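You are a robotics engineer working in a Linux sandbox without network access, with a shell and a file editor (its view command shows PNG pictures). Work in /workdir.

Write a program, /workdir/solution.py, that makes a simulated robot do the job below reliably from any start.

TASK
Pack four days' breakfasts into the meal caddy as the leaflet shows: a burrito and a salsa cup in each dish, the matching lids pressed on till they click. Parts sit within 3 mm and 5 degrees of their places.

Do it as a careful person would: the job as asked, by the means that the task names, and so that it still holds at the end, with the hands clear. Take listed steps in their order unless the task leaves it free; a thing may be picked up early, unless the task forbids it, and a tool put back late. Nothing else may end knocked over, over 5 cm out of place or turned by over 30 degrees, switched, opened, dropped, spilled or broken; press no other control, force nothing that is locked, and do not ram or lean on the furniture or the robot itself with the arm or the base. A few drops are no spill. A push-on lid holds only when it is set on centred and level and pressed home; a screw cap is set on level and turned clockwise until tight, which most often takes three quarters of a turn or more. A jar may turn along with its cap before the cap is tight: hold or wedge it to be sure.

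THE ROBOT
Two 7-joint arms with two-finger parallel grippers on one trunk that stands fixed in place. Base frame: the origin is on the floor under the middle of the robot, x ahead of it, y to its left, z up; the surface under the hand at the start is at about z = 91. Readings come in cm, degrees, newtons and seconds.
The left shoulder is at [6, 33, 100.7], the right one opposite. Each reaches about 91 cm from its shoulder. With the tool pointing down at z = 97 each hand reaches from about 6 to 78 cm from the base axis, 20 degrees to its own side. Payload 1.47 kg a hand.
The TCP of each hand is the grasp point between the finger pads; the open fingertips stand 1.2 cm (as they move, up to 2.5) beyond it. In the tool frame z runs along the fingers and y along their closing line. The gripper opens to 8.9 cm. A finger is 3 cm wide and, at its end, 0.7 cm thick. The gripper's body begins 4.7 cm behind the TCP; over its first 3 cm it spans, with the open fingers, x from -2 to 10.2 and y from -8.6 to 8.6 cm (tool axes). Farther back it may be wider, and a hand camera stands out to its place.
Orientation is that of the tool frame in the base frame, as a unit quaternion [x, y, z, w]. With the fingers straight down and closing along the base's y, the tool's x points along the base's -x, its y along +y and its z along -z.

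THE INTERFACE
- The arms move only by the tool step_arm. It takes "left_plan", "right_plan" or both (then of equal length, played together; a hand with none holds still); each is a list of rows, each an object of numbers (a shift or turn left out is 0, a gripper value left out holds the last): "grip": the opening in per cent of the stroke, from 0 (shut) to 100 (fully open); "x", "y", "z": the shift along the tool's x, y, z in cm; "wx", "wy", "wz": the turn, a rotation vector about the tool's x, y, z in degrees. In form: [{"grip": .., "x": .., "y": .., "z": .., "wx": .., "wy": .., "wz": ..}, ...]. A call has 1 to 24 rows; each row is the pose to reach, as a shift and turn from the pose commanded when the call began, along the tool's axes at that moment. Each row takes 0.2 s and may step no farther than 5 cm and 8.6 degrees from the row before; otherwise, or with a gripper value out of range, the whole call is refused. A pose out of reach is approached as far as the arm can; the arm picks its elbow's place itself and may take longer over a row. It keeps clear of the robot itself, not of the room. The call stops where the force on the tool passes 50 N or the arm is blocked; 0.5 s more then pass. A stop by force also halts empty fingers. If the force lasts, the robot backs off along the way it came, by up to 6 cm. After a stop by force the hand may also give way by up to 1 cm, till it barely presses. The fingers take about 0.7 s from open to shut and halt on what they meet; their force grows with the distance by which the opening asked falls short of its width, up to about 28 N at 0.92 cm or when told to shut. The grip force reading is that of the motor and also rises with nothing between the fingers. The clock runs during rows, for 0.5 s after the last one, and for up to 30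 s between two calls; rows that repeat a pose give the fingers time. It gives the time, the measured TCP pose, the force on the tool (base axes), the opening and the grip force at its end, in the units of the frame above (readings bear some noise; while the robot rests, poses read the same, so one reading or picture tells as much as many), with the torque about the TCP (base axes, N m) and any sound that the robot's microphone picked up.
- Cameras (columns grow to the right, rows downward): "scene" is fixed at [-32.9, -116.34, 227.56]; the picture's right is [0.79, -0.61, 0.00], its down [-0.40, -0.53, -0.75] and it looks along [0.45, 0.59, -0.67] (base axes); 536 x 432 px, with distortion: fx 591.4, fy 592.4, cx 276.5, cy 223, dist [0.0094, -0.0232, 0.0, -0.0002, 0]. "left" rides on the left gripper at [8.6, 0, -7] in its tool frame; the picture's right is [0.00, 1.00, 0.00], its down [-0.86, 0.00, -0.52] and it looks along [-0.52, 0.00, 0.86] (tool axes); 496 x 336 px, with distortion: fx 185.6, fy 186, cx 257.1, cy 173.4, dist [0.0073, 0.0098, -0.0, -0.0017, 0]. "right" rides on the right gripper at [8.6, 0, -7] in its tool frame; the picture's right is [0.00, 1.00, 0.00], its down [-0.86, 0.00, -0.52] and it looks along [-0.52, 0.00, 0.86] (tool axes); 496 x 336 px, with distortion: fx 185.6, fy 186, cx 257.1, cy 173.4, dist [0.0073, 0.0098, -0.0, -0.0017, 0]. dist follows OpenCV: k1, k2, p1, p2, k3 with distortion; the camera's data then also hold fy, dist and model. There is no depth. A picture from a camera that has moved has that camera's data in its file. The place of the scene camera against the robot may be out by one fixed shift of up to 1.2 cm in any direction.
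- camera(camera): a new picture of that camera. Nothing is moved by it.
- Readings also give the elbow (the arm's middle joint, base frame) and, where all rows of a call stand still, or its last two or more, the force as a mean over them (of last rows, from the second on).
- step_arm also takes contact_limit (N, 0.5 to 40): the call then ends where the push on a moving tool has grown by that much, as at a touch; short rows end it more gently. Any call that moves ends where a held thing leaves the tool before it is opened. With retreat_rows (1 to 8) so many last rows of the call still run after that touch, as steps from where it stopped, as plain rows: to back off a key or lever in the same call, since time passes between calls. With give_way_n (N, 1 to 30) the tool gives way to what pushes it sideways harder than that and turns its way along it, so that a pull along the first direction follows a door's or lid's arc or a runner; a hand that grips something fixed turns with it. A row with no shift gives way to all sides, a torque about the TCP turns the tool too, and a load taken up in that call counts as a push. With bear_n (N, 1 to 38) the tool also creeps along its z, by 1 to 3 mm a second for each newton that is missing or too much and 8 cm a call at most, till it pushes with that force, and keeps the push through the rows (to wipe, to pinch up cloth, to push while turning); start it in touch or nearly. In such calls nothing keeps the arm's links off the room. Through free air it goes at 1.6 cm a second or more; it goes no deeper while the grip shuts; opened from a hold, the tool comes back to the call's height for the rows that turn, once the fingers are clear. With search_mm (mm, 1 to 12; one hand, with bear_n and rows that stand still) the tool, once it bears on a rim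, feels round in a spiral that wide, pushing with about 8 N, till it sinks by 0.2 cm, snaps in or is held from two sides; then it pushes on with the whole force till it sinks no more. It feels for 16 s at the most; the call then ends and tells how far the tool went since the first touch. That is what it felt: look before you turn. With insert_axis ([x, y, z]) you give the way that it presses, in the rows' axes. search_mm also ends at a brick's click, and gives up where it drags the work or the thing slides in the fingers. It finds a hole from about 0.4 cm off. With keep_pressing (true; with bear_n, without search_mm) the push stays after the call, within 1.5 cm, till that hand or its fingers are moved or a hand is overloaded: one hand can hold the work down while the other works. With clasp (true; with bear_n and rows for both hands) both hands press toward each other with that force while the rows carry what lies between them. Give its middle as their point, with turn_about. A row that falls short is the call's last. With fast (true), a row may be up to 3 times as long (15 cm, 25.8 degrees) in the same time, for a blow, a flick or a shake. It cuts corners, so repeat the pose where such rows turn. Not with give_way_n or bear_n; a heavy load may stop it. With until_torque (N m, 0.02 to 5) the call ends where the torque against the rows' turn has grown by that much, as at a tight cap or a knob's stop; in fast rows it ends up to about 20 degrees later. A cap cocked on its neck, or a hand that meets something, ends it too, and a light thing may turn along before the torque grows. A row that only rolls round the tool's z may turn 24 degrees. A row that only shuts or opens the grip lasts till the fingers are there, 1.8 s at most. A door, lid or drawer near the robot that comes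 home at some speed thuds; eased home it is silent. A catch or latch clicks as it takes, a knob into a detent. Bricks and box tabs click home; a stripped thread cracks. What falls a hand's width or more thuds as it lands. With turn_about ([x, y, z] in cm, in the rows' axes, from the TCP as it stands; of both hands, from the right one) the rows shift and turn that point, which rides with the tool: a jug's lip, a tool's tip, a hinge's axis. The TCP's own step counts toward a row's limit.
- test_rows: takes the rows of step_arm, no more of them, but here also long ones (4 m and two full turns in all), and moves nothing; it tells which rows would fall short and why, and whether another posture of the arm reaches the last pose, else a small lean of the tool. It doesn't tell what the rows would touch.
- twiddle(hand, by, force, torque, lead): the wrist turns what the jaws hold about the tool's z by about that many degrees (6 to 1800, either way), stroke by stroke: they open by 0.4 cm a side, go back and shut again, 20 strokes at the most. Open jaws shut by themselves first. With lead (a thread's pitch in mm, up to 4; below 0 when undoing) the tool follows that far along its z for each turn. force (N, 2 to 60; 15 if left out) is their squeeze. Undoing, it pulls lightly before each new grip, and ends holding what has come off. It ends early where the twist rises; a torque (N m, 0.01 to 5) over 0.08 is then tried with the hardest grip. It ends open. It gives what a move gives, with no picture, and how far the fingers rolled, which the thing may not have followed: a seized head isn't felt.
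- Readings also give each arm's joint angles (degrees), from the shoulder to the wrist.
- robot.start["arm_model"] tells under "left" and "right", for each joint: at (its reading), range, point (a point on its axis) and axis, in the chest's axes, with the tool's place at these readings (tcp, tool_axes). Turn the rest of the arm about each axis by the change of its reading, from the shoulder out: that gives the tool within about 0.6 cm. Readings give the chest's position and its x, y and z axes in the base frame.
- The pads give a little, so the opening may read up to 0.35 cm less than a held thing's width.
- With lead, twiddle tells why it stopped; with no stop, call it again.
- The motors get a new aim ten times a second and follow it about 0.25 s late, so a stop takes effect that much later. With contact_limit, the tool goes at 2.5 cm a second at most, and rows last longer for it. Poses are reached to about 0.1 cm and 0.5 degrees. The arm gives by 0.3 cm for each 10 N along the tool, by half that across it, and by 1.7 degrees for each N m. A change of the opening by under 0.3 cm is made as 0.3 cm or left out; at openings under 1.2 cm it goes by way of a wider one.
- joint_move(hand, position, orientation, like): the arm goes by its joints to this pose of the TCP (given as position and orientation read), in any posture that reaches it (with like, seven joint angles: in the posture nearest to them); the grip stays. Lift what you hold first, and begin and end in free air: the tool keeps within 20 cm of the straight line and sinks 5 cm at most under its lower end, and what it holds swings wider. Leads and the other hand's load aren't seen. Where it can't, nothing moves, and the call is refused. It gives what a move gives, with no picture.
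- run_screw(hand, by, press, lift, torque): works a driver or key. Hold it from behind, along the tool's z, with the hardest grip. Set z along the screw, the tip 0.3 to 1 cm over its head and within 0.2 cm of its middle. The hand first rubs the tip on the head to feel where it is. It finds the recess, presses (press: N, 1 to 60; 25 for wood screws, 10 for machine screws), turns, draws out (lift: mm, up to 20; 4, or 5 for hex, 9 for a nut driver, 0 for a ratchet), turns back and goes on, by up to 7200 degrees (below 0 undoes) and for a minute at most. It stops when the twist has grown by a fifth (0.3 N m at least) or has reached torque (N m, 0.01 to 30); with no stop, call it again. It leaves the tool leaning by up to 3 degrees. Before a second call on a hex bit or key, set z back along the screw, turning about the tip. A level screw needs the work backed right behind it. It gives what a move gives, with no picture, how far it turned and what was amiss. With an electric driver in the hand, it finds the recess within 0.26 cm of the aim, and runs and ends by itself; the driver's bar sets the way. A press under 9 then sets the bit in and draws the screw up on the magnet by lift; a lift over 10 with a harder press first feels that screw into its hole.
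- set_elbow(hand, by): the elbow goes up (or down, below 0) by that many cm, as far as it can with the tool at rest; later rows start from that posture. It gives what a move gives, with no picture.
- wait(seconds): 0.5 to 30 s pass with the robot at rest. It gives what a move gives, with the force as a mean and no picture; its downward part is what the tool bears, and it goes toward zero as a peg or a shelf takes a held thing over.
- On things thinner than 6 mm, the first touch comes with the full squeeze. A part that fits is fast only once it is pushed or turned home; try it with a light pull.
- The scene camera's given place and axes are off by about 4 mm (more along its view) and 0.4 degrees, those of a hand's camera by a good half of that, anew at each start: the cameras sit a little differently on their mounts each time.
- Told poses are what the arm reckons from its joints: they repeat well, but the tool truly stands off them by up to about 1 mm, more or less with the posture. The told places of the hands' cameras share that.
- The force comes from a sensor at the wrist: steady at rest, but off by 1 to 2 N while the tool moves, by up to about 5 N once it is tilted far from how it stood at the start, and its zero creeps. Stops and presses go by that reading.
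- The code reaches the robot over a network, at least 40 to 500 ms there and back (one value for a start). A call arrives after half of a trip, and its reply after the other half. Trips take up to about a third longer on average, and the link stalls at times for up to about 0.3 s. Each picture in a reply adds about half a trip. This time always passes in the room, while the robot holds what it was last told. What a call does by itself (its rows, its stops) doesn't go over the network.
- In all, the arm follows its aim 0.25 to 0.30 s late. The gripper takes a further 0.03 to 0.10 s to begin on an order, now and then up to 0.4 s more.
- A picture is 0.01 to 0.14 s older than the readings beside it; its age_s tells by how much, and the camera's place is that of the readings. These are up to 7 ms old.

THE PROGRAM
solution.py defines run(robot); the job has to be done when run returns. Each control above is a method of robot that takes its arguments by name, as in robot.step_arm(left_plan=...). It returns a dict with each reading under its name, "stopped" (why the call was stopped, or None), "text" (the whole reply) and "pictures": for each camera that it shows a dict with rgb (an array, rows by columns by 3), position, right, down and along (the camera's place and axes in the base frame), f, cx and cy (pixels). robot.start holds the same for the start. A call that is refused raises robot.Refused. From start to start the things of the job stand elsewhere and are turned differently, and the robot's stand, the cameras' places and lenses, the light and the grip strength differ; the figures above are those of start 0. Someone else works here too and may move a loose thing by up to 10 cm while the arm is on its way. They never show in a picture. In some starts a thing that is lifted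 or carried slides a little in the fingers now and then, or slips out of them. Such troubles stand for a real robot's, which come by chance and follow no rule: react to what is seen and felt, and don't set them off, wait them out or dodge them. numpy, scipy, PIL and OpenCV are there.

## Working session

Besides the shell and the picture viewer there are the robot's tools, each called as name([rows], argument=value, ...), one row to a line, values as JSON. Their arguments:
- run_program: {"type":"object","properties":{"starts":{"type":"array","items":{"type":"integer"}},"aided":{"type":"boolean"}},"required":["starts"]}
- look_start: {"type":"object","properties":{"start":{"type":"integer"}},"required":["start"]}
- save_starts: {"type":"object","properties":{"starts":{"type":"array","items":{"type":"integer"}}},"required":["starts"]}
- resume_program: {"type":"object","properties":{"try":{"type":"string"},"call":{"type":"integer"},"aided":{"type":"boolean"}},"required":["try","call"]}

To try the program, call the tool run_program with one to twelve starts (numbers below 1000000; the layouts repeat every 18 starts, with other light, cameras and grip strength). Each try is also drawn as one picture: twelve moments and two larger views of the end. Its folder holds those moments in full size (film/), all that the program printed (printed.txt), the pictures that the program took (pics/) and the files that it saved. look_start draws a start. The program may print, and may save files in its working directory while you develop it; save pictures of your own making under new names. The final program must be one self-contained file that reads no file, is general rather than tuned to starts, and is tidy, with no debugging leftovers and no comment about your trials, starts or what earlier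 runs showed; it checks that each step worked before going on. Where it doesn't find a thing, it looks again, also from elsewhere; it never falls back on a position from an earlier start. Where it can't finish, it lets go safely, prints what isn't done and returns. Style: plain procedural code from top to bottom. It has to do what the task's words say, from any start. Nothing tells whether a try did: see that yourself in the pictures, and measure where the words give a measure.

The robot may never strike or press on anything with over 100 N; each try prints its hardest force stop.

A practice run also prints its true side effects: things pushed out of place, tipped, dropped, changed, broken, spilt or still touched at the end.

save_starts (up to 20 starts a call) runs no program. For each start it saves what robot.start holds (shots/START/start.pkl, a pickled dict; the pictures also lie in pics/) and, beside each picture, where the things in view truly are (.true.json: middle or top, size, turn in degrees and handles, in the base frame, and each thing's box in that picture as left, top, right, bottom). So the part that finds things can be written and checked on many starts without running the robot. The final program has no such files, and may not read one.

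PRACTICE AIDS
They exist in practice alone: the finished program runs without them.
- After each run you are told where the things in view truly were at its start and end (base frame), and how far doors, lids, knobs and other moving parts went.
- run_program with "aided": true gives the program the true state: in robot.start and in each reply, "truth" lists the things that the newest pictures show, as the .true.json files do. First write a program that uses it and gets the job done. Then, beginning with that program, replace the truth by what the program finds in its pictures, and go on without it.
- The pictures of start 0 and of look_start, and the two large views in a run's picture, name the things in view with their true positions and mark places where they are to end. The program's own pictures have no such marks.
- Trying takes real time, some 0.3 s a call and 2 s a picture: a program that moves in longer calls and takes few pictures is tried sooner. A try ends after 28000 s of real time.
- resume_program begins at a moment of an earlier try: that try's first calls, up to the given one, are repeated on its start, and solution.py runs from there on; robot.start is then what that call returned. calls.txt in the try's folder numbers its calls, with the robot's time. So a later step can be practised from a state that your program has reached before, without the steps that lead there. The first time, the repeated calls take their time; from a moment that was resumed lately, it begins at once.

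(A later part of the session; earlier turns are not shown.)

```bash
cd /workdir && cat src/d_job.py
```

```text
# ---------------------------------------------------------------- the job

# How far across and along its dish a part may show off its place.
LEEWAY = {"dish": (0.35, 0.35), "burrito": (0.33, 0.25), "cup": (0.22, 0.22), "lid": (0.25, 0.3)}


def name_of(thing):
    return thing["kind"] if thing["day"] is None else DAYS[thing["day"]] + " " + thing["kind"]


def survey():
    """Looks over the counter with both hands, trues up the cameras and finds all the things."""
    views = [make_view(hand, world["reading"]["pictures"][hand]) for hand in SIDE]
    middle = []
    for hand, side in SIDE.items():
        straighten(hand, tool_at((44, 48 * side, COUNTER + 25), 0, 31))
        views.append(snapshot(hand))
    for hand, side in SIDE.items():
        for x, y in ((60, 42), (57, 15)):
            move(hand, [tool_at((x, y * side, COUNTER + 25), 0, 31)], STROKE)
            views.append(snapshot(hand))
        middle.append(views[-1])
    match_readings(views)
    calibrate(views, (0.8, 0.5, 0.3, 0.15))
    for thing in world["things"]:
        find(thing, views)
    calibrate(views, (0.6, 0.4, 0.25, 0.15, 0.1))
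    for thing in world["things"]:
        if thing["lost"]:
            find(thing, views)
    world["leaflet"] = find_leaflet(middle)
    if world["leaflet"] is None or not others():
        raise RuntimeError("the counter doesn't show the things of the job")
    feet = np.vstack([carried(t["pose"], foot_points(t["kind"])) for t in others()])
    world["counter"] = feet[:, :2].min(0), feet[:, :2].max(0)


def hand_for(x, y):
    """The hand that gets over a spot with the least trouble."""
    if abs(y) > 22:
        return "left" if y > 0 else "right"
    return min(SIDE, key=lambda hand: apart(tool_now(hand), frame((x, y, 0))))


def search(thing):
    """Looks for a lost thing from above: first round its last place, then over the whole counter."""
    stations = [(x, y, 24) for x, y in ((46, 0), (46, 45), (64, 45), (62, 0), (64, -45), (46, -45))]
    if thing["pose"] is not None:
        x, y = thing["pose"][:2, 3]
        stations = [(x, y, 14), (x - 5, y + 7, 16), (x + 5, y - 7, 20)] + stations
    views = []
    for x, y, height in stations:
        views = views[-2:] + [look_down_on(hand_for(x, y), x, y, height)]
        if find(thing, views[-1:]) or len(views) > 1 and thing["day"] is not None and find_fallen(thing, views):
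            take_in(views[-1], thing)
            return
    thing["tries"] += 3
    raise RuntimeError("the " + name_of(thing) + " can't be found")


def is_in_place(thing):
    if thing["lost"]:
        return False
    goal = place_of(thing)
    across, along, up = offset(goal, thing["pose"])[:3]
    turn = abs(wrapped(yaw_of(thing["pose"]) - yaw_of(goal)))
    turn = {"cup": 0, "burrito": min(turn, 180 - turn)}.get(thing["kind"], turn)
    return (norm(np.divide((across, along), LEEWAY[thing["kind"]])) < 1
            and abs(up) < 0.3 and turn < 3.5 and thing["pose"][2, 2] > 0.998)


def viewpoint(thing, plan, tool):
    """Where to hover by the tool's goal; over a dish, so that the camera sees all of its rim."""
    pose = raised(tool, HOVER)
    if plan["spot"] is None and thing["kind"] in ("burrito", "cup"):
        dish = the("dish", thing["day"])["pose"]
        eye = offset(dish, pose @ world["mount"][plan["hand"]])[:2]
        wanted = np.clip(eye - offset(dish, pose)[:2], (-1.5, -8), (1.5, 8))
        pose = shifted(pose, *dish[:2, :2] @ (wanted - eye))
    return within_reach(plan["hand"], pose, 0.5)


def check_dish(lid, plan):
    """Measures a dish while no lid hides it; False if it no longer holds its breakfast."""
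    hand = plan["hand"]
    travel(hand, viewpoint(lid, plan, place_of(lid) @ plan["grip"]), STROKE)
    take_in(snapshot(hand))
    return not the("caddy")["lost"] and all(the(kind, lid["day"])["packed"] for kind in ("dish", "burrito", "cup"))


def pick_up(thing, plan):
    """Takes a thing after a close look; False if the look calls for a new plan."""
    hand, planned = plan["hand"], thing["pose"]
    width, squeeze, _ = GRIPS[thing["kind"]]
    travel(hand, raised(planned @ plan["grip"], HOVER), width + 1.6)
    view = snapshot(hand)
    if not follow(thing, view) and doubt(thing, view) > 0.3:
        thing["lost"] = not find(thing, [view]) and (is_level(planned) or doubt(thing, view) > 0.8)
    take_in(view, thing)
    orient(thing, [view])
    change = offset(planned, thing["pose"])
    if thing["lost"] or norm(change[:3]) > 1 or norm(change[3:]) > 6:
        return False
    tool = thing["pose"] @ plan["grip"]
    if not move(hand, [raised(tool, HOVER - 1), tool], opening_for(thing, tool), step=0.5, touch=4):
        thing["lost"] = True
        raise RuntimeError("the fingers met something on the way down")
    if set_gap(hand, width - squeeze) > width + 0.45 or world["reading"][hand + "_grip_force"] < 1:
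        thing["lost"] = True
        raise RuntimeError("the fingers didn't close on it")
    _, along, up, pitch, _, _ = offset(tool_now(hand) @ inv(plan["grip"]), thing["pose"])
    world.update({"held": thing, "hand": hand, "clicked": False, "bias": np.eye(4),
                  "in hand": inv(plan["grip"]) @ frame((0, along, up), (pitch, 0, 0))})
    view = snapshot(hand)
    shown = fit_in_fingers(thing, view)
    if shown is not None and is_level(planned) and apart(shown, thing["pose"]) < 0.6:
        world["bias"] = inv(shown) @ view["tool"] @ world["in hand"]
    move(hand, [raised(tool, HOVER)], step=2.5)
    return True


def line_up(thing, plan):
    """Looks at the held thing and its goal from close by; gives the tool's goal."""
    hand, caddy = plan["hand"], the("caddy")
    for _ in range(5):
        if caddy["lost"] and plan["spot"] is None:
            find(caddy, [look_down_on(hand, *caddy["pose"][:2, 3], 22)])
            continue
        aim = goal_of(thing, plan) @ inv(world["in hand"])
        travel(hand, viewpoint(thing, plan, aim))
        view = snapshot(hand)
        follow_held(thing, view)
        take_in(view, thing)
        tool = goal_of(thing, plan) @ inv(world["in hand"])
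        change = offset(aim, tool)
        if norm(change[:3]) < 1 and norm(change[3:]) < 4 and not (caddy["lost"] and plan["spot"] is None):
            return tool
    raise RuntimeError("it can't be lined up with its place")


def lower(thing, plan, tool):
    """Lowers the held thing gently, the fingers staying over a dish's rim; gives how far it fell short."""
    hand, last = plan["hand"], -0.3
    if plan["spot"] is None and thing["kind"] in IN_DISH:
        tips = carried(tool, hand_points(GRIPS[thing["kind"]][0]))[:, 2].min()
        last = max(last, the("dish", thing["day"])["pose"][2, 3] + SIZES["dish"][2] + 0.15 - tips)
    rest = max(last, 0)
    if apart(tool_now(hand), raised(tool, HOVER)) > 1:
        travel(hand, raised(tool, HOVER))
    if move(hand, [raised(tool, HOVER - 1), raised(tool, rest + 1.3)], step=0.5, touch=4):
        move(hand, [raised(tool, rest + 1), raised(tool, last)], step=0.12, touch=4 if thing["kind"] == "dish" else 2.3)
    return tool_now(hand)[2, 3] - tool[2, 3] - rest


def put_down(thing, plan):
    """Sets the held thing in its place, anew if it catches on an edge, and looks how it lies."""
    hand = plan["hand"]
    nudges = ((0, 0), (0, 0), (0, -0.13), (0, 0.13), (0.12, 0), (-0.12, 0), (0, 0))
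    for count, nudge in enumerate(nudges, 1):
        tool = shifted(line_up(thing, plan), *goal_of(thing, plan)[:2, :2] @ nudge)
        seated = lower(thing, plan, tool) < (0.2 if thing["kind"] in ("dish", "lid") else 0.6)
        if seated or plan["spot"] is not None or count == len(nudges):
            break
        move(hand, [raised(tool, HOVER)])
    world["held"] = None
    set_gap(hand, min(opening_for(thing, raised(tool_now(hand), 0.5)), GRIPS[thing["kind"]][0] + 1.2))
    draw_up(hand, tool[2, 3] + HOVER - tool_now(hand)[2, 3])
    travel(hand, viewpoint(thing, plan, tool), STROKE)
    view = snapshot(hand)
    thing["pose"] = levelled(thing, thing["pose"])
    take_in(view, thing)
    pose, share = fit(thing, thing["pose"], [view], level_slack(0.5, 3), 0.5)
    thing.update({"pose": pose} if share > 0.5 else {"lost": True})


def press(lid):
    """Presses on the middle of a lid with the shut fingers; True once it has clicked."""
    choices = []
    for heading, tilt in grid(range(-90, 91, 15), (0, 15, 25, 35, 45, 52)):
        tool = tool_at(lid["pose"][:3, 3] + (0, 0, SIZES["lid"][2]), heading, tilt)
        tool = tool @ frame((1.5 * (tilt > 0), 0, -fingertip(0)))
        room = clearance(carried(tool, hand_points(0)), lid).min()
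        for hand in SIDE:
            cost = (tilt / 22) ** 2 + norm(offset(tool_now(hand), tool)) / 20 + 50 * (room < -0.2)
            choices.append((cost + 3 * max(3.5 - spare_reach(hand, raised(tool, 3)), 0), hand, tool))
    _, hand, tool = min(choices, key=lambda choice: choice[0])
    make_way_for(hand)
    for force in (25, 33):
        if not world["clicked"]:
            travel(hand, raised(tool, 2), 0)
            move(hand, [raised(tool, 0.4), raised(tool, -3.8)], step=(0.6, 0.22), touch=force)
            draw_up(hand, 3)
    if world["clicked"]:
        lid["pose"] = shifted(place_of(lid), z=-0.08)
    return world["clicked"]


def set_aside(hand, thing):
    """Lowers a held thing onto the nearest free spot that the hand can reach, or else where it is."""
    move(hand, [raised(tool_now(hand), max(COUNTER + HOVER - thing["pose"][2, 3], 0))])
    for spot in free_spots(thing):
        spin = frame(turn=(0, 0, yaw_of(thing["pose"]) if thing["kind"] == "cup" else 0))
        tool = spot @ spin @ inv(world["in hand"])
        if (abs(wrist_roll(hand, tool)) < 150 and 2 < spare_reach(hand, raised(tool, HOVER)) < 44
                and clearance(carried(tool, hand_points(6.5)), thing).min() > 0.2):
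            travel(hand, raised(tool, HOVER))
            break
    move(hand, [shifted(tool_now(hand), z=COUNTER - 0.5 - thing["pose"][2, 3])], step=0.25, touch=2.5)


def attempt(label, action, *arguments):
    """Runs an action; prints what went wrong and gives False if it fails."""
    try:
        action(*arguments)
        return True
    except (RuntimeError, world["robot"].Refused) as trouble:
        print(label + ":", trouble)
        return False


def recover():
    """After a mishap: sets down what is still held, opens the fingers and lifts the hands clear."""
    thing = world["held"]
    if thing:
        attempt(name_of(thing), set_aside, world["hand"], thing)
        thing["lost"], world["held"] = True, None
    for hand in SIDE:
        if tool_now(hand)[2, 3] < COUNTER + 12:
            attempt(hand + " hand", set_gap, hand, min(world["reading"][hand + "_finger_gap"] + 0.9, STROKE))
            attempt(hand + " hand", draw_up, hand, HOVER)


def work_on(thing):
    """One go at a part: find it, move it toward its place, and press it on if it is a lid."""
    for needed in (the("caddy"), thing):
        if needed["lost"]:
            search(needed)
    if not is_in_place(thing) or thing["kind"] == "lid":
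        plan = choose_plan(thing)
        if thing["kind"] == "lid" and plan["spot"] is None and not check_dish(thing, plan):
            return
        if not pick_up(thing, plan):
            return
        put_down(thing, plan)
    thing["packed"] = is_in_place(thing) and (thing["kind"] != "lid" or press(thing))
    if not waiting(thing["kind"]):
        middle = the("caddy")["pose"][:2, 3]
        take_in(look_down_on(hand_for(*middle), *middle, 17))


def waiting(kind):
    """The parts of a step that aren't packed yet but can be."""
    earlier = list(STEPS)[:list(STEPS).index(kind)]
    return [t for t in world["things"] if t["kind"] == kind and not t["packed"] and t["tries"] < 10
            and all(the(k, t["day"])["packed"] for k in (earlier if kind == "lid" else earlier[:1]))]


def difficulty(thing):
    if thing["lost"] or the("caddy")["lost"]:
        return -30
    return plans_to(thing, thing["pose"], place_of(thing), True)[0]["cost"] - 20 * (0 < thing["tries"] < 5)


def pack():
    """Goes through the leaflet's steps, and in each takes the part that is easiest to grip first."""
    while any(waiting(kind) for kind in STEPS):
        thing = min(next(waiting(kind) for kind in STEPS if waiting(kind)), key=difficulty)
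        thing["tries"] += 1
        if not attempt(name_of(thing), work_on, thing):
            recover()


def run(robot):
    world.clear()
    world.update({"robot": robot, "reading": robot.start, "held": None, "hand": None, "in hand": None,
                  "clicked": False, "grips": {}, "mount": {}, "offsets": {hand: [] for hand in SIDE}})
    world["told mount"] = {h: inv(tool_read(h)) @ camera_pose(robot.start["pictures"][h]) for h in SIDE}
    parts = [new_thing(kind, colour, day) for kind in STEPS for day, colour in enumerate(STEPS[kind])]
    world["things"] = [new_thing("caddy", "white"), new_thing("tray", "red")] + parts
    if attempt("survey", survey):
        pack()
        for hand in SIDE:
            attempt(hand + " hand", park, hand)
    missing = [name_of(part) for part in parts if not part["packed"]]
    print("Not done: " + ", ".join(missing) if missing else "All four breakfasts are packed and their lids clicked.")
```

```bash
cd /workdir && cat src/b_vision.py
```

```text
# ---------------------------------------------------------------- pictures

def camera_pose(picture):
    axes = np.c_[picture["right"], picture["down"], picture["along"]]
    return frame(picture["position"], Rotation.from_matrix(axes).as_rotvec(degrees=True))


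def tool_read(hand):
    turn = Rotation.from_quat(world["reading"][hand + "_orientation"]).as_rotvec(degrees=True)
    return frame(world["reading"][hand + "_position"], turn)


def locate(view):
    """Gives a view the pose of the tool that took it, and keeps how far off that the tool was read."""
    view["tool"] = camera_pose(view) @ inv(world["told mount"][view["hand"]])
    error = offset(view["tool"], view["read"]).reshape(2, 3) @ view["tool"][:3, :3].T
    world["offsets"][view["hand"]].append(error.ravel())
    return view


def make_view(hand, picture):
    """A picture freed of its colour cast, with the pose of the tool that took it."""
    rgb = picture["rgb"].astype(np.float32)
    top, low = rgb.max(2), rgb.min(2)
    grey = rgb[(top - low < 0.25 * top) & (low > 70) & (top < 250)]
    cast = np.median(grey / grey.mean(1, keepdims=True), 0) if len(grey) else np.float32(1)
    return locate({**picture, "hand": hand, "image": np.minimum(rgb / cast, 255 / cast.max()),
                   "gap": world["reading"][hand + "_finger_gap"], "read": tool_read(hand)})


def eye_of(view):
    return view["tool"] @ world["mount"][view["hand"]]


def pixels(view, points):
    """Where points in the camera's frame show; far outside for those that can't."""
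    depth = np.maximum(points[:, 2], 1e-3)
    x, y = np.clip(points[:, 0] / depth, -3, 3), np.clip(points[:, 1] / depth, -3, 3)
    k1, k2, p1, p2, k3 = view["dist"]
    r2 = x * x + y * y
    gain = np.maximum(1 + r2 * (k1 + r2 * (k2 + r2 * k3)), 0.7)
    return np.c_[view["f"] * (x * gain + 2 * p1 * x * y + p2 * (r2 + 2 * x * x)) + view["cx"],
                 view["fy"] * (y * gain + p1 * (r2 + 2 * y * y) + 2 * p2 * x * y) + view["cy"]]


def in_frame(view, spots, border=3):
    return ((spots > border) & (spots < np.array(view["rgb"].shape[1::-1]) - 1 - border)).all(-1)


def sample(image, spots):
    return cv2.remap(image, spots.astype(np.float32), None, cv2.INTER_LINEAR, borderMode=cv2.BORDER_REPLICATE)


def hidden(eye, points, screens):
    """Which points lie behind any of the screens (pairs of a pose and its boxes)."""
    result = np.zeros(len(points), bool)
    for pose, rows in screens:
        back = inv(pose)
        start = carried(back, eye[None, :3, 3])
        rays = (carried(back, points) - start + 1e-9)[:, None]
        middle, half = (rows[:, :3] - start) / rays, rows[:, 3:] / np.abs(rays)
        enter, leave = (middle - half).max(2), (middle + half).min(2)
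        result |= ((enter < leave) & (enter < 1) & (leave > 0)).any(1)
    return result


def screens_for(thing, view):
    result = [(t["pose"], boxes(t["kind"], True)) for t in others(thing)]
    return result + [(view["tool"], hand_boxes(view["gap"]))]


def flat_patch(view, pose, xs, ys, z, screens=None):
    """The picture redrawn on a grid in a pose's level z, and which cells of it are in sight."""
    points, eye = carried(pose, grid(xs, ys, [z])), eye_of(view)
    spots = pixels(view, carried(inv(eye), points))
    seen = in_frame(view, spots, 1)
    seen[seen] = ~hidden(eye, points[seen], screens or [(view["tool"], hand_boxes(view["gap"]))])
    return sample(view["image"], spots.reshape(len(xs), len(ys), 2)), seen.reshape(len(xs), len(ys))


def tint(rgb, colour):
    """How strongly pixels show a colour; a fall by 0.45 makes an edge."""
    top = rgb.max(-1) + 12
    a = (rgb[..., 0] - (rgb[..., 1] + rgb[..., 2]) / 2) / top
    b = (rgb[..., 1] - rgb[..., 2]) * 0.866 / top
    hue, depth = np.degrees(np.arctan2(b, a)), np.hypot(a, b)
    if colour == "white":
        return 9 * np.log(rgb.min(-1) + 12)
    if colour == "black":
        return -1.3 * np.log(np.clip(top, 50, 150)) - 2 * ramp(depth, 0.2, 0.6)
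    if colour == "cream":
        warm = ramp(np.abs(wrapped(hue - 45)), 45, 28) * ramp(depth, 0.45, 0.3)
        return 1.4 * warm * ramp(0.34 * a + 0.94 * b, 0.015, 0.095)
    depth = np.maximum(depth * ramp(np.abs(wrapped(hue - HUES[colour.split()[-1]])), 36, 20) - 0.03, 0)
    return np.log1p(depth / 0.06) if colour in HUES else 8 * depth


# ---------------------------------------------------------------- fitting outlines

def outline_samples(view, to_camera, points):
    """Points every few pixels along a convex part's outline (camera frame), and their directions."""
    points = carried(to_camera, points)
    if points[:, 2].min() < 1:
        return np.zeros((0, 3)), np.zeros((0, 3))
    flat = points[:, :2] / points[:, 2:]
    first = cv2.convexHull(flat.astype(np.float32), returnPoints=False)[:, 0]
    second = np.roll(first, -1)
    ends = np.r_[0, np.cumsum(norm(flat[second] - flat[first], axis=1) * view["f"])]
    way = np.arange(1, ends[-1], 3.0)
    side = np.searchsorted(ends, way, "right") - 1
    share = (way - ends[side]) / np.diff(ends)[side]
    a, b = points[first[side]], points[second[side]]
    share = share * a[:, 2] / (share * a[:, 2] + (1 - share) * b[:, 2])
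    return a + share[:, None] * (b - a), b - a


def find_edges(view, spots, normals, colour, radius):
    """How many pixels outward of each spot the colour ends (nan: nowhere), and where it runs on."""
    steps = np.arange(-np.ceil(radius.max()) - 3, np.ceil(radius.max()) + 3.1, 0.5)
    lines = spots[:, None] + steps[:, None] * normals[:, None]
    along = (normals[:, ::-1] * (1, -1))[:, None]
    rgb = sum(sample(view["image"], lines + k * along) for k in (-1, 0, 1)) / 3
    level = uniform_filter1d(tint(rgb, colour), 3, axis=1)
    fall = np.maximum(level[:, 2:-10], level[:, 4:-8]) - np.minimum(level[:, 9:-3], level[:, 11:-1])
    away = np.abs(steps[6:-6]) / radius[:, None]
    best = np.argmax(np.sqrt(np.maximum(fall, 0)) * (1 - 0.3 * away ** 2) * (away <= 1), 1)
    rows = np.arange(len(spots))
    found = fall[rows, best] > 0.45
    best = best + 6
    if colour not in ("black", "white"):
        rgb = rgb - rgb.mean(-1, keepdims=True)
    contrast = rgb[rows, best - 3] - rgb[rows, best + 4]
    slope = -gaussian_filter1d((rgb * contrast[:, None]).sum(-1), 1, axis=1, order=1)
    best = best + np.argmax(slope[rows[:, None], best[:, None] + np.arange(-4, 4)], 1) - 4
    before, peak, after = (slope[rows, best + k] for k in (-1, 0, 1))
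    fine = np.clip((before - after) / np.minimum(2 * (before - 2 * peak + after), -1e-6), -1, 1)
    runs_on = (level[:, len(steps) // 2 - 2:len(steps) // 2 + 7].min(1) > 0.8) & (colour.split()[-1] in HUES)
    return np.where(found, steps[best] + fine / 2, np.nan), runs_on


def observe(parts, pose, view, screens, reach):
    """Compares outlines with a picture. Per visible sample: the miss in pixels, the pixels per cm,
    its say, whether the colour runs on, and how it moves with the thing and with the camera."""
    eye = eye_of(view)
    to_camera = inv(eye) @ pose
    samples = [outline_samples(view, to_camera, part[0]) for part in parts]
    part = np.repeat(np.arange(len(parts)), [len(s[0]) for s in samples])
    points, ways = (np.vstack([s[k] for s in samples]) for k in (0, 1))
    seen = in_frame(view, pixels(view, points))
    seen[seen] = ~hidden(eye, carried(eye, points[seen]), screens)
    part, points, ways = part[seen], points[seen], ways[seen]
    spots = pixels(view, points)
    normals = (pixels(view, points + 1e-3 * ways) - spots)[:, ::-1] * (1, -1)
    normals /= norm(normals, axis=1, keepdims=True) + 1e-12
    push = np.c_[normals, -(normals * points[:, :2]).sum(1) / points[:, 2]] * view["f"] / points[:, 2:]
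    scale = norm(push, axis=1)
    miss, runs_on = np.zeros(len(part)), np.zeros(len(part), bool)
    colours = np.array([p[1] for p in parts])[part]
    for colour in set(colours):
        rows = colours == colour
        length = {"white": min(reach, 0.3), "cream": max(reach, 0.3)}.get(colour, reach)
        radius = np.clip(scale[rows] * length, 2, 25)
        miss[rows], runs_on[rows] = find_edges(view, spots[rows], normals[rows], colour, radius)
    local = push @ to_camera[:3, :3]
    return {"miss": miss, "scale": scale, "say": np.array([p[2] for p in parts])[part], "runs on": runs_on,
            "rough": scale * np.where(colours == "cream", 0.2, 0.05),
            "weight": np.where(colours == "white", 0.2 if reach < 0.45 else 0.0, 1.0),
            "by thing": np.c_[local, np.radians(np.cross(carried(inv(to_camera), points), local))],
            "by camera": -np.c_[push, np.radians(np.cross(points, push))]}


def observe_thing(thing, pose, views, reach):
    seen = []
    for view in views:
        screens = [s for s in screens_for(thing, view)[:-1] if apart(s[0], pose) < 30]
        screens.append((view["tool"], hand_boxes(view["gap"])))
        if thing["kind"] == "caddy":
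            screens.append((pose, boxes("caddy", True)))
        if thing["kind"] == "cup":
            screens.append((pose, np.array([(0, 0, 3.15, 2.15, 2.15, 0.25)])))
        if thing["kind"] == "lid":
            screens.append((pose, np.array([(0, 0, 2.2, 2.62, 9.1, 1.05)])))
        seen.append(observe(thing["faces"], pose, view, screens, reach))
    return {key: np.concatenate([s[key] for s in seen]) for key in seen[0]}


def robust_step(slopes, seen, reach, drift, slack):
    """The change that best removes the misses, outliers aside, held back by the slack allowed."""
    found = np.isfinite(seen["miss"])
    slopes, miss = slopes[found], seen["miss"][found]
    spread = np.maximum(np.maximum(reach * seen["scale"] / 2, seen["rough"]), 0.6)[found]
    stiff = 1 / np.square(slack)
    step = np.zeros(len(stiff))
    for _ in range(4):
        weights = 0.5 * seen["weight"][found] / (1 + ((miss - slopes @ step) / spread) ** 2)
        step = np.linalg.solve(slopes.T * weights @ slopes + np.diag(stiff),
                               slopes.T * weights @ miss - stiff * drift)
    return step


def share_of(seen, marked, counted=True):
    """The share of an outline's counted samples that are marked: least and most over all directions."""
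    ways = seen["by thing"][:, :2]
    ways = ways / (norm(ways, axis=1, keepdims=True) + 1e-9) * np.sqrt(seen["say"] * counted)[:, None]
    return eigh(ways[marked].T @ ways[marked], ways.T @ ways + 2 * np.eye(2))[0]


def doubt(thing, view):
    """How much of a thing's outline is plainly missing from a picture, in the worst direction."""
    seen = observe_thing(thing, thing["pose"], [view], 0.45)
    return share_of(seen, np.isnan(seen["miss"]) & ~seen["runs on"], seen["weight"] > 0)[1]


def fit(thing, pose, views, slack, reach):
    """Moves a pose till the thing's outlines lie on the pictures' edges; also gives the share that do."""
    prior = pose
    while True:
        seen = observe_thing(thing, pose, views, reach)
        step = robust_step(seen["by thing"], seen, reach, offset(prior, pose), slack)
        pose = pose @ frame(step[:3], step[3:])
        if reach < 0.2:
            miss = np.nan_to_num(seen["miss"] - seen["by thing"] @ step, nan=99)
            return pose, share_of(seen, np.abs(miss) < 0.9 + seen["rough"])[0]
        reach *= 0.6


def level_slack(shift, turn):
    return np.array([shift, shift, 1e-3, 1e-3, 1e-3, turn])


def free_slack(thing):
    return np.array([2, 2, 1, 10, 0.1 if thing["kind"] == "burrito" else 10, 10])


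def match_readings(views):
    """Takes each told mount halfway between what is read before and after the hand has turned about."""
    for hand in SIDE:
        told = world["told mount"][hand]
        steps = [offset(told, inv(view["read"]) @ camera_pose(view)) for view in views if view["hand"] == hand]
        step = np.median(steps[1:], 0) / 2
        world["told mount"][hand] = world["mount"][hand] = told @ frame(step[:3], step[3:])
        world["offsets"][hand] = []
    for view in views:
        locate(view)


def calibrate(views, reaches):
    """Finds how the cameras truly sit, from the fingers and from things seen in several pictures."""
    things = [t for t in others() if t["kind"] not in ("burrito", "tray")]
    slack = np.concatenate([[0.4] * 3 + [0.25] * 3] * 2 + [level_slack(1, 3)] * len(things))
    for reach in reaches:
        blocks, slopes = [], []
        for view in views:
            knuckles = np.array([(0, 0, fingertip(view["gap"]) - 4, 2, 9, 1.2)])
            seen = [observe(finger_faces(view["gap"]), view["tool"], view, [(view["tool"], knuckles)], reach)]
            seen += [observe_thing(t, t["pose"], [view], reach) for t in things]
            for index, block in enumerate(seen):
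                slope = np.zeros((len(block["miss"]), len(things) + 2, 6))
                slope[:, list(SIDE).index(view["hand"])] = block["by camera"]
                if index:
                    slope[:, index + 1] = block["by thing"]
                slopes.append(slope.reshape(-1, len(slack)))
            blocks += seen
        drift = np.zeros(len(slack))
        drift[:12] = np.concatenate([offset(world["told mount"][h], world["mount"][h]) for h in SIDE])
        seen = {key: np.concatenate([b[key] for b in blocks]) for key in blocks[0]}
        steps = robust_step(np.vstack(slopes), seen, reach, drift, slack).reshape(-1, 6)
        for hand, step in zip(SIDE, steps):
            world["mount"][hand] = world["mount"][hand] @ frame(step[:3], step[3:])
        for thing, step in zip(things, steps[2:]):
            thing["pose"] = thing["pose"] @ frame(step[:3], step[3:])


# ---------------------------------------------------------------- finding things

CELL = 0.35
MAP_X, MAP_Y = np.arange(15, 100, CELL), np.arange(-90, 90, CELL)


def colour_map(views, colour, z):
    """How much each spot at this height shows a colour, over all the views that see it."""
    total, count = 0.02, 0.1
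    for view in views:
        kept = view.setdefault("maps", {})
        if z not in kept:
            rgb, seen = flat_patch(view, np.eye(4), MAP_X, MAP_Y, z)
            kept[z] = rgb[seen].astype(np.uint8), seen
        rgb, seen = kept[z]
        shown = np.zeros(seen.shape, np.float32)
        shown[seen] = ramp(tint(rgb.astype(np.float32), colour), 0.4, 1.3)
        total, count = total + shown, count + seen
    return (total / count).astype(np.float32)


def proposals(thing, views, rise, number):
    """Upright poses at which the colours in the views look most like the thing."""
    groups = [(colour_map(views, colour, round(COUNTER + rise + z, 1)), points / CELL, weight)
              for colour, z, points, weight in probes(thing["kind"], thing["colour"])]
    yaws = {"cup": [0], "caddy": range(0, 360, 3)}.get(thing["kind"], range(0, 180, 5))
    found = [np.zeros((0, 4))]
    for shown, points, weight in groups[:None if thing["kind"] == "caddy" else 1:2]:
        seeds = np.argwhere(shown > 0.4)
        seeds = seeds[np.random.default_rng(0).permutation(len(seeds))[:2500]]
        for yaw in yaws if len(seeds) else ():
            turn = frame(turn=(0, 0, yaw))[:2, :2]
            middles = seeds - turn @ points[0]
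            score = sum(w * sample(m, (middles[:, None] + p @ turn.T)[..., ::-1]).mean(1) for m, p, w in groups)
            found.append(np.c_[score, middles * CELL + (MAP_X[0], MAP_Y[0]), np.full(len(score), yaw)])
    found = np.vstack(found)
    found = found[found[:, 0] > 0.2]
    for other in others(thing):
        if other["colour"] == thing["colour"]:
            local = (found[:, 1:3] - other["pose"][:2, 3]) @ other["pose"][:2, :2]
            found[(np.abs(local) < SIZES[other["kind"]][:2]).all(1), 0] -= 0.5 + (other["kind"] == thing["kind"])
    poses = []
    while len(found) and len(poses) < number:
        _, x, y, yaw = found[np.argmax(found[:, 0])]
        poses.append(frame((x, y, COUNTER + rise), (0, 0, yaw)))
        found = found[norm(found[:, 1:3] - (x, y), axis=1) > 2.5]
    return poses


def divider_sense(dish, view):
    """Above 0 where the picture shows the dish's divider at the end that its pose says."""
    ys = np.arange(3, 4.61, 0.1)
    marks = []
    for end in (1, -1):
        rgb, seen = flat_patch(view, dish["pose"], np.linspace(-1.6, 1.6, 9), end * ys, 2.15,
                               screens_for(dish, view))
        if seen.all(1).sum() < 4:
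            return 0.0
        profile = np.median(np.log(rgb[seen.all(1)].sum(-1) + 30), 0)
        marks.append(np.std(profile - np.polyval(np.polyfit(ys, profile, 1), ys)))
    return marks[0] - marks[1]


def print_sense(lid, view):
    """Above 0 where the day on a lid reads the way that its pose says."""
    rgb, seen = flat_patch(view, lid["pose"], np.linspace(-1.95, 1.95, 78), np.linspace(1.1, -1.1, 44), 3.41)
    if not seen.all():
        return 0.0
    ink = np.ascontiguousarray(rgb.mean(-1).T) * (-1 if lid["colour"] == "yellow" else 1)
    word = cv2.putText(np.zeros((120, 300), np.uint8), DAYS[lid["day"]], (20, 95), cv2.FONT_HERSHEY_SIMPLEX, 3, 255, 11)
    x, y, w, h = cv2.boundingRect(word)
    likeness = np.zeros(2)
    for width, height in grid(range(58, 75, 4), (18, 21, 24)).astype(int):
        sized = np.pad(cv2.resize(word[y:y + h, x:x + w], (width, height), interpolation=cv2.INTER_AREA), 2)
        sized = cv2.GaussianBlur(sized.astype(np.float32), (0, 0), 1.5)
        both = [cv2.matchTemplate(ink, s.copy(), cv2.TM_CCOEFF_NORMED).max() for s in (sized, sized[::-1, ::-1])]
        likeness = np.maximum(likeness, both)
    return likeness[0] - likeness[1]


def orient(thing, views):
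    """Turns the pose of a loose dish or lid end for end if the pictures speak for that."""
    sense = {"dish": divider_sense, "lid": print_sense}.get(thing["kind"])
    if sense and not thing["packed"]:
        thing["sense"] += sum(sense(thing, view) for view in views)
        if thing["sense"] < 0:
            thing["pose"], thing["sense"] = thing["pose"] @ frame(turn=(0, 0, 180)), -thing["sense"]


def nearest_views(views, pose, number=3):
    return sorted(views, key=lambda view: apart(view["tool"], pose))[:number]


def is_taken(thing, pose):
    return any(t["kind"] == thing["kind"] and t["colour"] == thing["colour"] and apart(t["pose"], pose) < 2.5
               for t in others(thing))


def find(thing, views):
    """Looks for a thing that stands upright, at its last place or anywhere else in the views."""
    best, best_share = None, 0.55
    last = [] if thing["pose"] is None else [thing["pose"]]
    for guess in last + proposals(thing, views, 0.4 * (thing["kind"] == "burrito"), 5):
        for view in nearest_views(views, guess):
            if best_share < 0.75:
                pose, share = fit(thing, levelled(thing, guess), [view], level_slack(2, 10), 1.1)
                if share > best_share and not is_taken(thing, pose):
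                    best, best_share = pose, share
    return settle(thing, best, views)


def find_fallen(thing, views):
    """Looks for a thing that may lie aslant on others."""
    best, best_share = None, 0.6
    last = [] if thing["pose"] is None else [shifted(levelled(thing, thing["pose"]), z=0.7)]
    for guess in last + [pose for rise in (0.7, 2.1, 3.5) for pose in proposals(thing, views, rise, 2)]:
        near = nearest_views(views, guess)
        for _ in range(2):
            guess, share = fit(thing, guess, near, free_slack(thing), 1.3)
        if share > best_share and -0.5 < guess[2, 3] - COUNTER < 7 and not is_taken(thing, guess):
            best, best_share = guess, share
    return settle(thing, best, views)


def settle(thing, pose, views):
    """Notes where a thing was found, if anywhere; what is packed goes along with the caddy."""
    if pose is None or thing["packed"] and apart(pose, thing["pose"]) < 1:
        return False
    if thing["kind"] == "caddy":
        for part in (t for t in world["things"] if t["packed"]):
            part["pose"] = pose @ inv(thing["pose"]) @ part["pose"]
    ahead = (1, 0, 0) if thing["pose"] is None else thing["pose"][:3, 1]
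    if thing["kind"] == "burrito" and pose[:3, 1] @ ahead < 0:
        pose = pose @ frame(turn=(0, 0, 180))
    if thing["pose"] is None or norm(offset(thing["pose"], pose)[[0, 1, 5]] * (1, 1, 0.1)) > 1:
        thing["sense"] = 0.0
    thing.update(pose=pose, lost=False, packed=False)
    orient(thing, nearest_views(views, pose))
    return True


def follow(thing, view):
    """Brings a thing's pose up to date where a picture shows it well; False if it doesn't."""
    pose, share = fit(thing, thing["pose"], [view], level_slack(0.2, 1.5), 0.4)
    close = apart(pose, view["tool"]) < SIZES[thing["kind"]][0] + 8
    if share > 0.5 and (close or apart(pose, thing["pose"]) > 0.3):
        thing["pose"] = pose
    return share > 0.5


def take_in(view, *leave_out):
    """Updates the things near the hand from a new picture, and finds those that were moved."""
    caddy = the("caddy")
    near = [t for t in others(*leave_out) if apart(t["pose"], view["tool"]) < max(SIZES[t["kind"]]) + 14]
    shown = [follow(t, view) for t in near]
    missed = [t for t, shows in zip(near, shown) if not shows and doubt(t, view) > 0.7]
    steady = any(shows for t, shows in zip(near, shown) if t["packed"] or t is caddy)
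    if not steady and any(t["packed"] or t is caddy for t in missed):
        caddy["lost"] = not find(caddy, [view])
    for thing in missed:
        if thing is not caddy and (steady or not thing["packed"]):
            thing["lost"] = not thing["packed"]
            find(thing, [view])


def fit_in_fingers(thing, view):
    """The pose in which a held thing shows, if it can only have slid and tipped between the pads.

    A lid may or may not give in the grip; of the poses that fit, the least moved one is taken."""
    start = view["tool"] @ world["in hand"] @ inv(world["bias"])
    top = frame((0, 0, SIZES[thing["kind"]][2]))
    loose = np.array([0.05, 1, 1, 10 if thing["kind"] == "dish" else 4, 0.1, 0.5])
    guesses = [(0.19, 0, 0, 0), (0.7, 0, 0, 0)] + list(grid([0.9], (0, -1.2, 1.2), (0, -0.8), (0, -9, 9, -20, 20)))
    unsqueezed, best, best_score = thing["faces"], None, 0.35
    for count, (reach, along, up, pitch) in enumerate(guesses):
        for squeeze in (0.97, 1) if thing["kind"] == "lid" else (1,):
            thing["faces"] = [(points * (squeeze, 1, 1), colour, say) for points, colour, say in unsqueezed]
            pose, share = fit(thing, start @ frame((0, along, up), (pitch, 0, 0)), [view], loose, reach)
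            moved = np.abs(offset(start @ top, pose @ top)[1:4]) @ (0.5, 0.1, 0.01)
            score = share - min(moved, 0.2) - 0.1 * (count > 1)
            if score > best_score and norm(offset(start, pose)[:3]) < 2.5:
                best, best_score = pose, score
        if count and best_score > 0.5:
            break
    thing["faces"] = unsqueezed
    return best


def follow_held(thing, view):
    """Takes into account how a thing has slid in the fingers since they shut on it."""
    pose = fit_in_fingers(thing, view)
    if pose is not None:
        middle = frame((0, 0, 1.8 if thing["kind"] == "burrito" else SIZES[thing["kind"]][2]))
        _, along, up, pitch, _, _ = offset(view["tool"] @ world["in hand"] @ middle, pose @ world["bias"] @ middle)
        pitch *= abs(pitch) > (6 if thing["kind"] in ("cup", "burrito") else 0.9)
        if pitch or np.hypot(along, up) > 0.2:
            world["in hand"] = world["in hand"] @ middle @ frame((0, along, up), (pitch, 0, 0)) @ inv(middle)
            thing["pose"] = view["tool"] @ world["in hand"]


def find_leaflet(views):
    """The foot of the leaning leaflet: the plane on which the print in two views falls together."""
    ys, best = np.arange(-50, 50, 0.4), (0.0, None)
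    for x in np.arange(58, 92, 0.5):
        prints = []
        for view in views:
            rgb, seen = flat_patch(view, frame((x, 0, COUNTER), (0, -60, 0)), np.arange(1, 12, 0.4), ys, 0)
            grey = np.log(rgb.mean(-1) + 20)
            prints.append((cv2.GaussianBlur(grey, (0, 0), 1) - cv2.GaussianBlur(grey, (0, 0), 3)) * seen)
        shared, power = (cv2.blur(p, (9, 9)) for p in (prints[0] * prints[1], prints[0] ** 2 + prints[1] ** 2))
        agree = np.clip(2 * shared / (power + 0.002), 0, 1) ** 2
        along = np.convolve(np.sqrt(agree[5:].mean(0)), np.ones(100), "same")
        if along.max() > best[0]:
            best = (along.max(), (x, ys[along > 0.98 * along.max()].mean()))
    return best[1]
```

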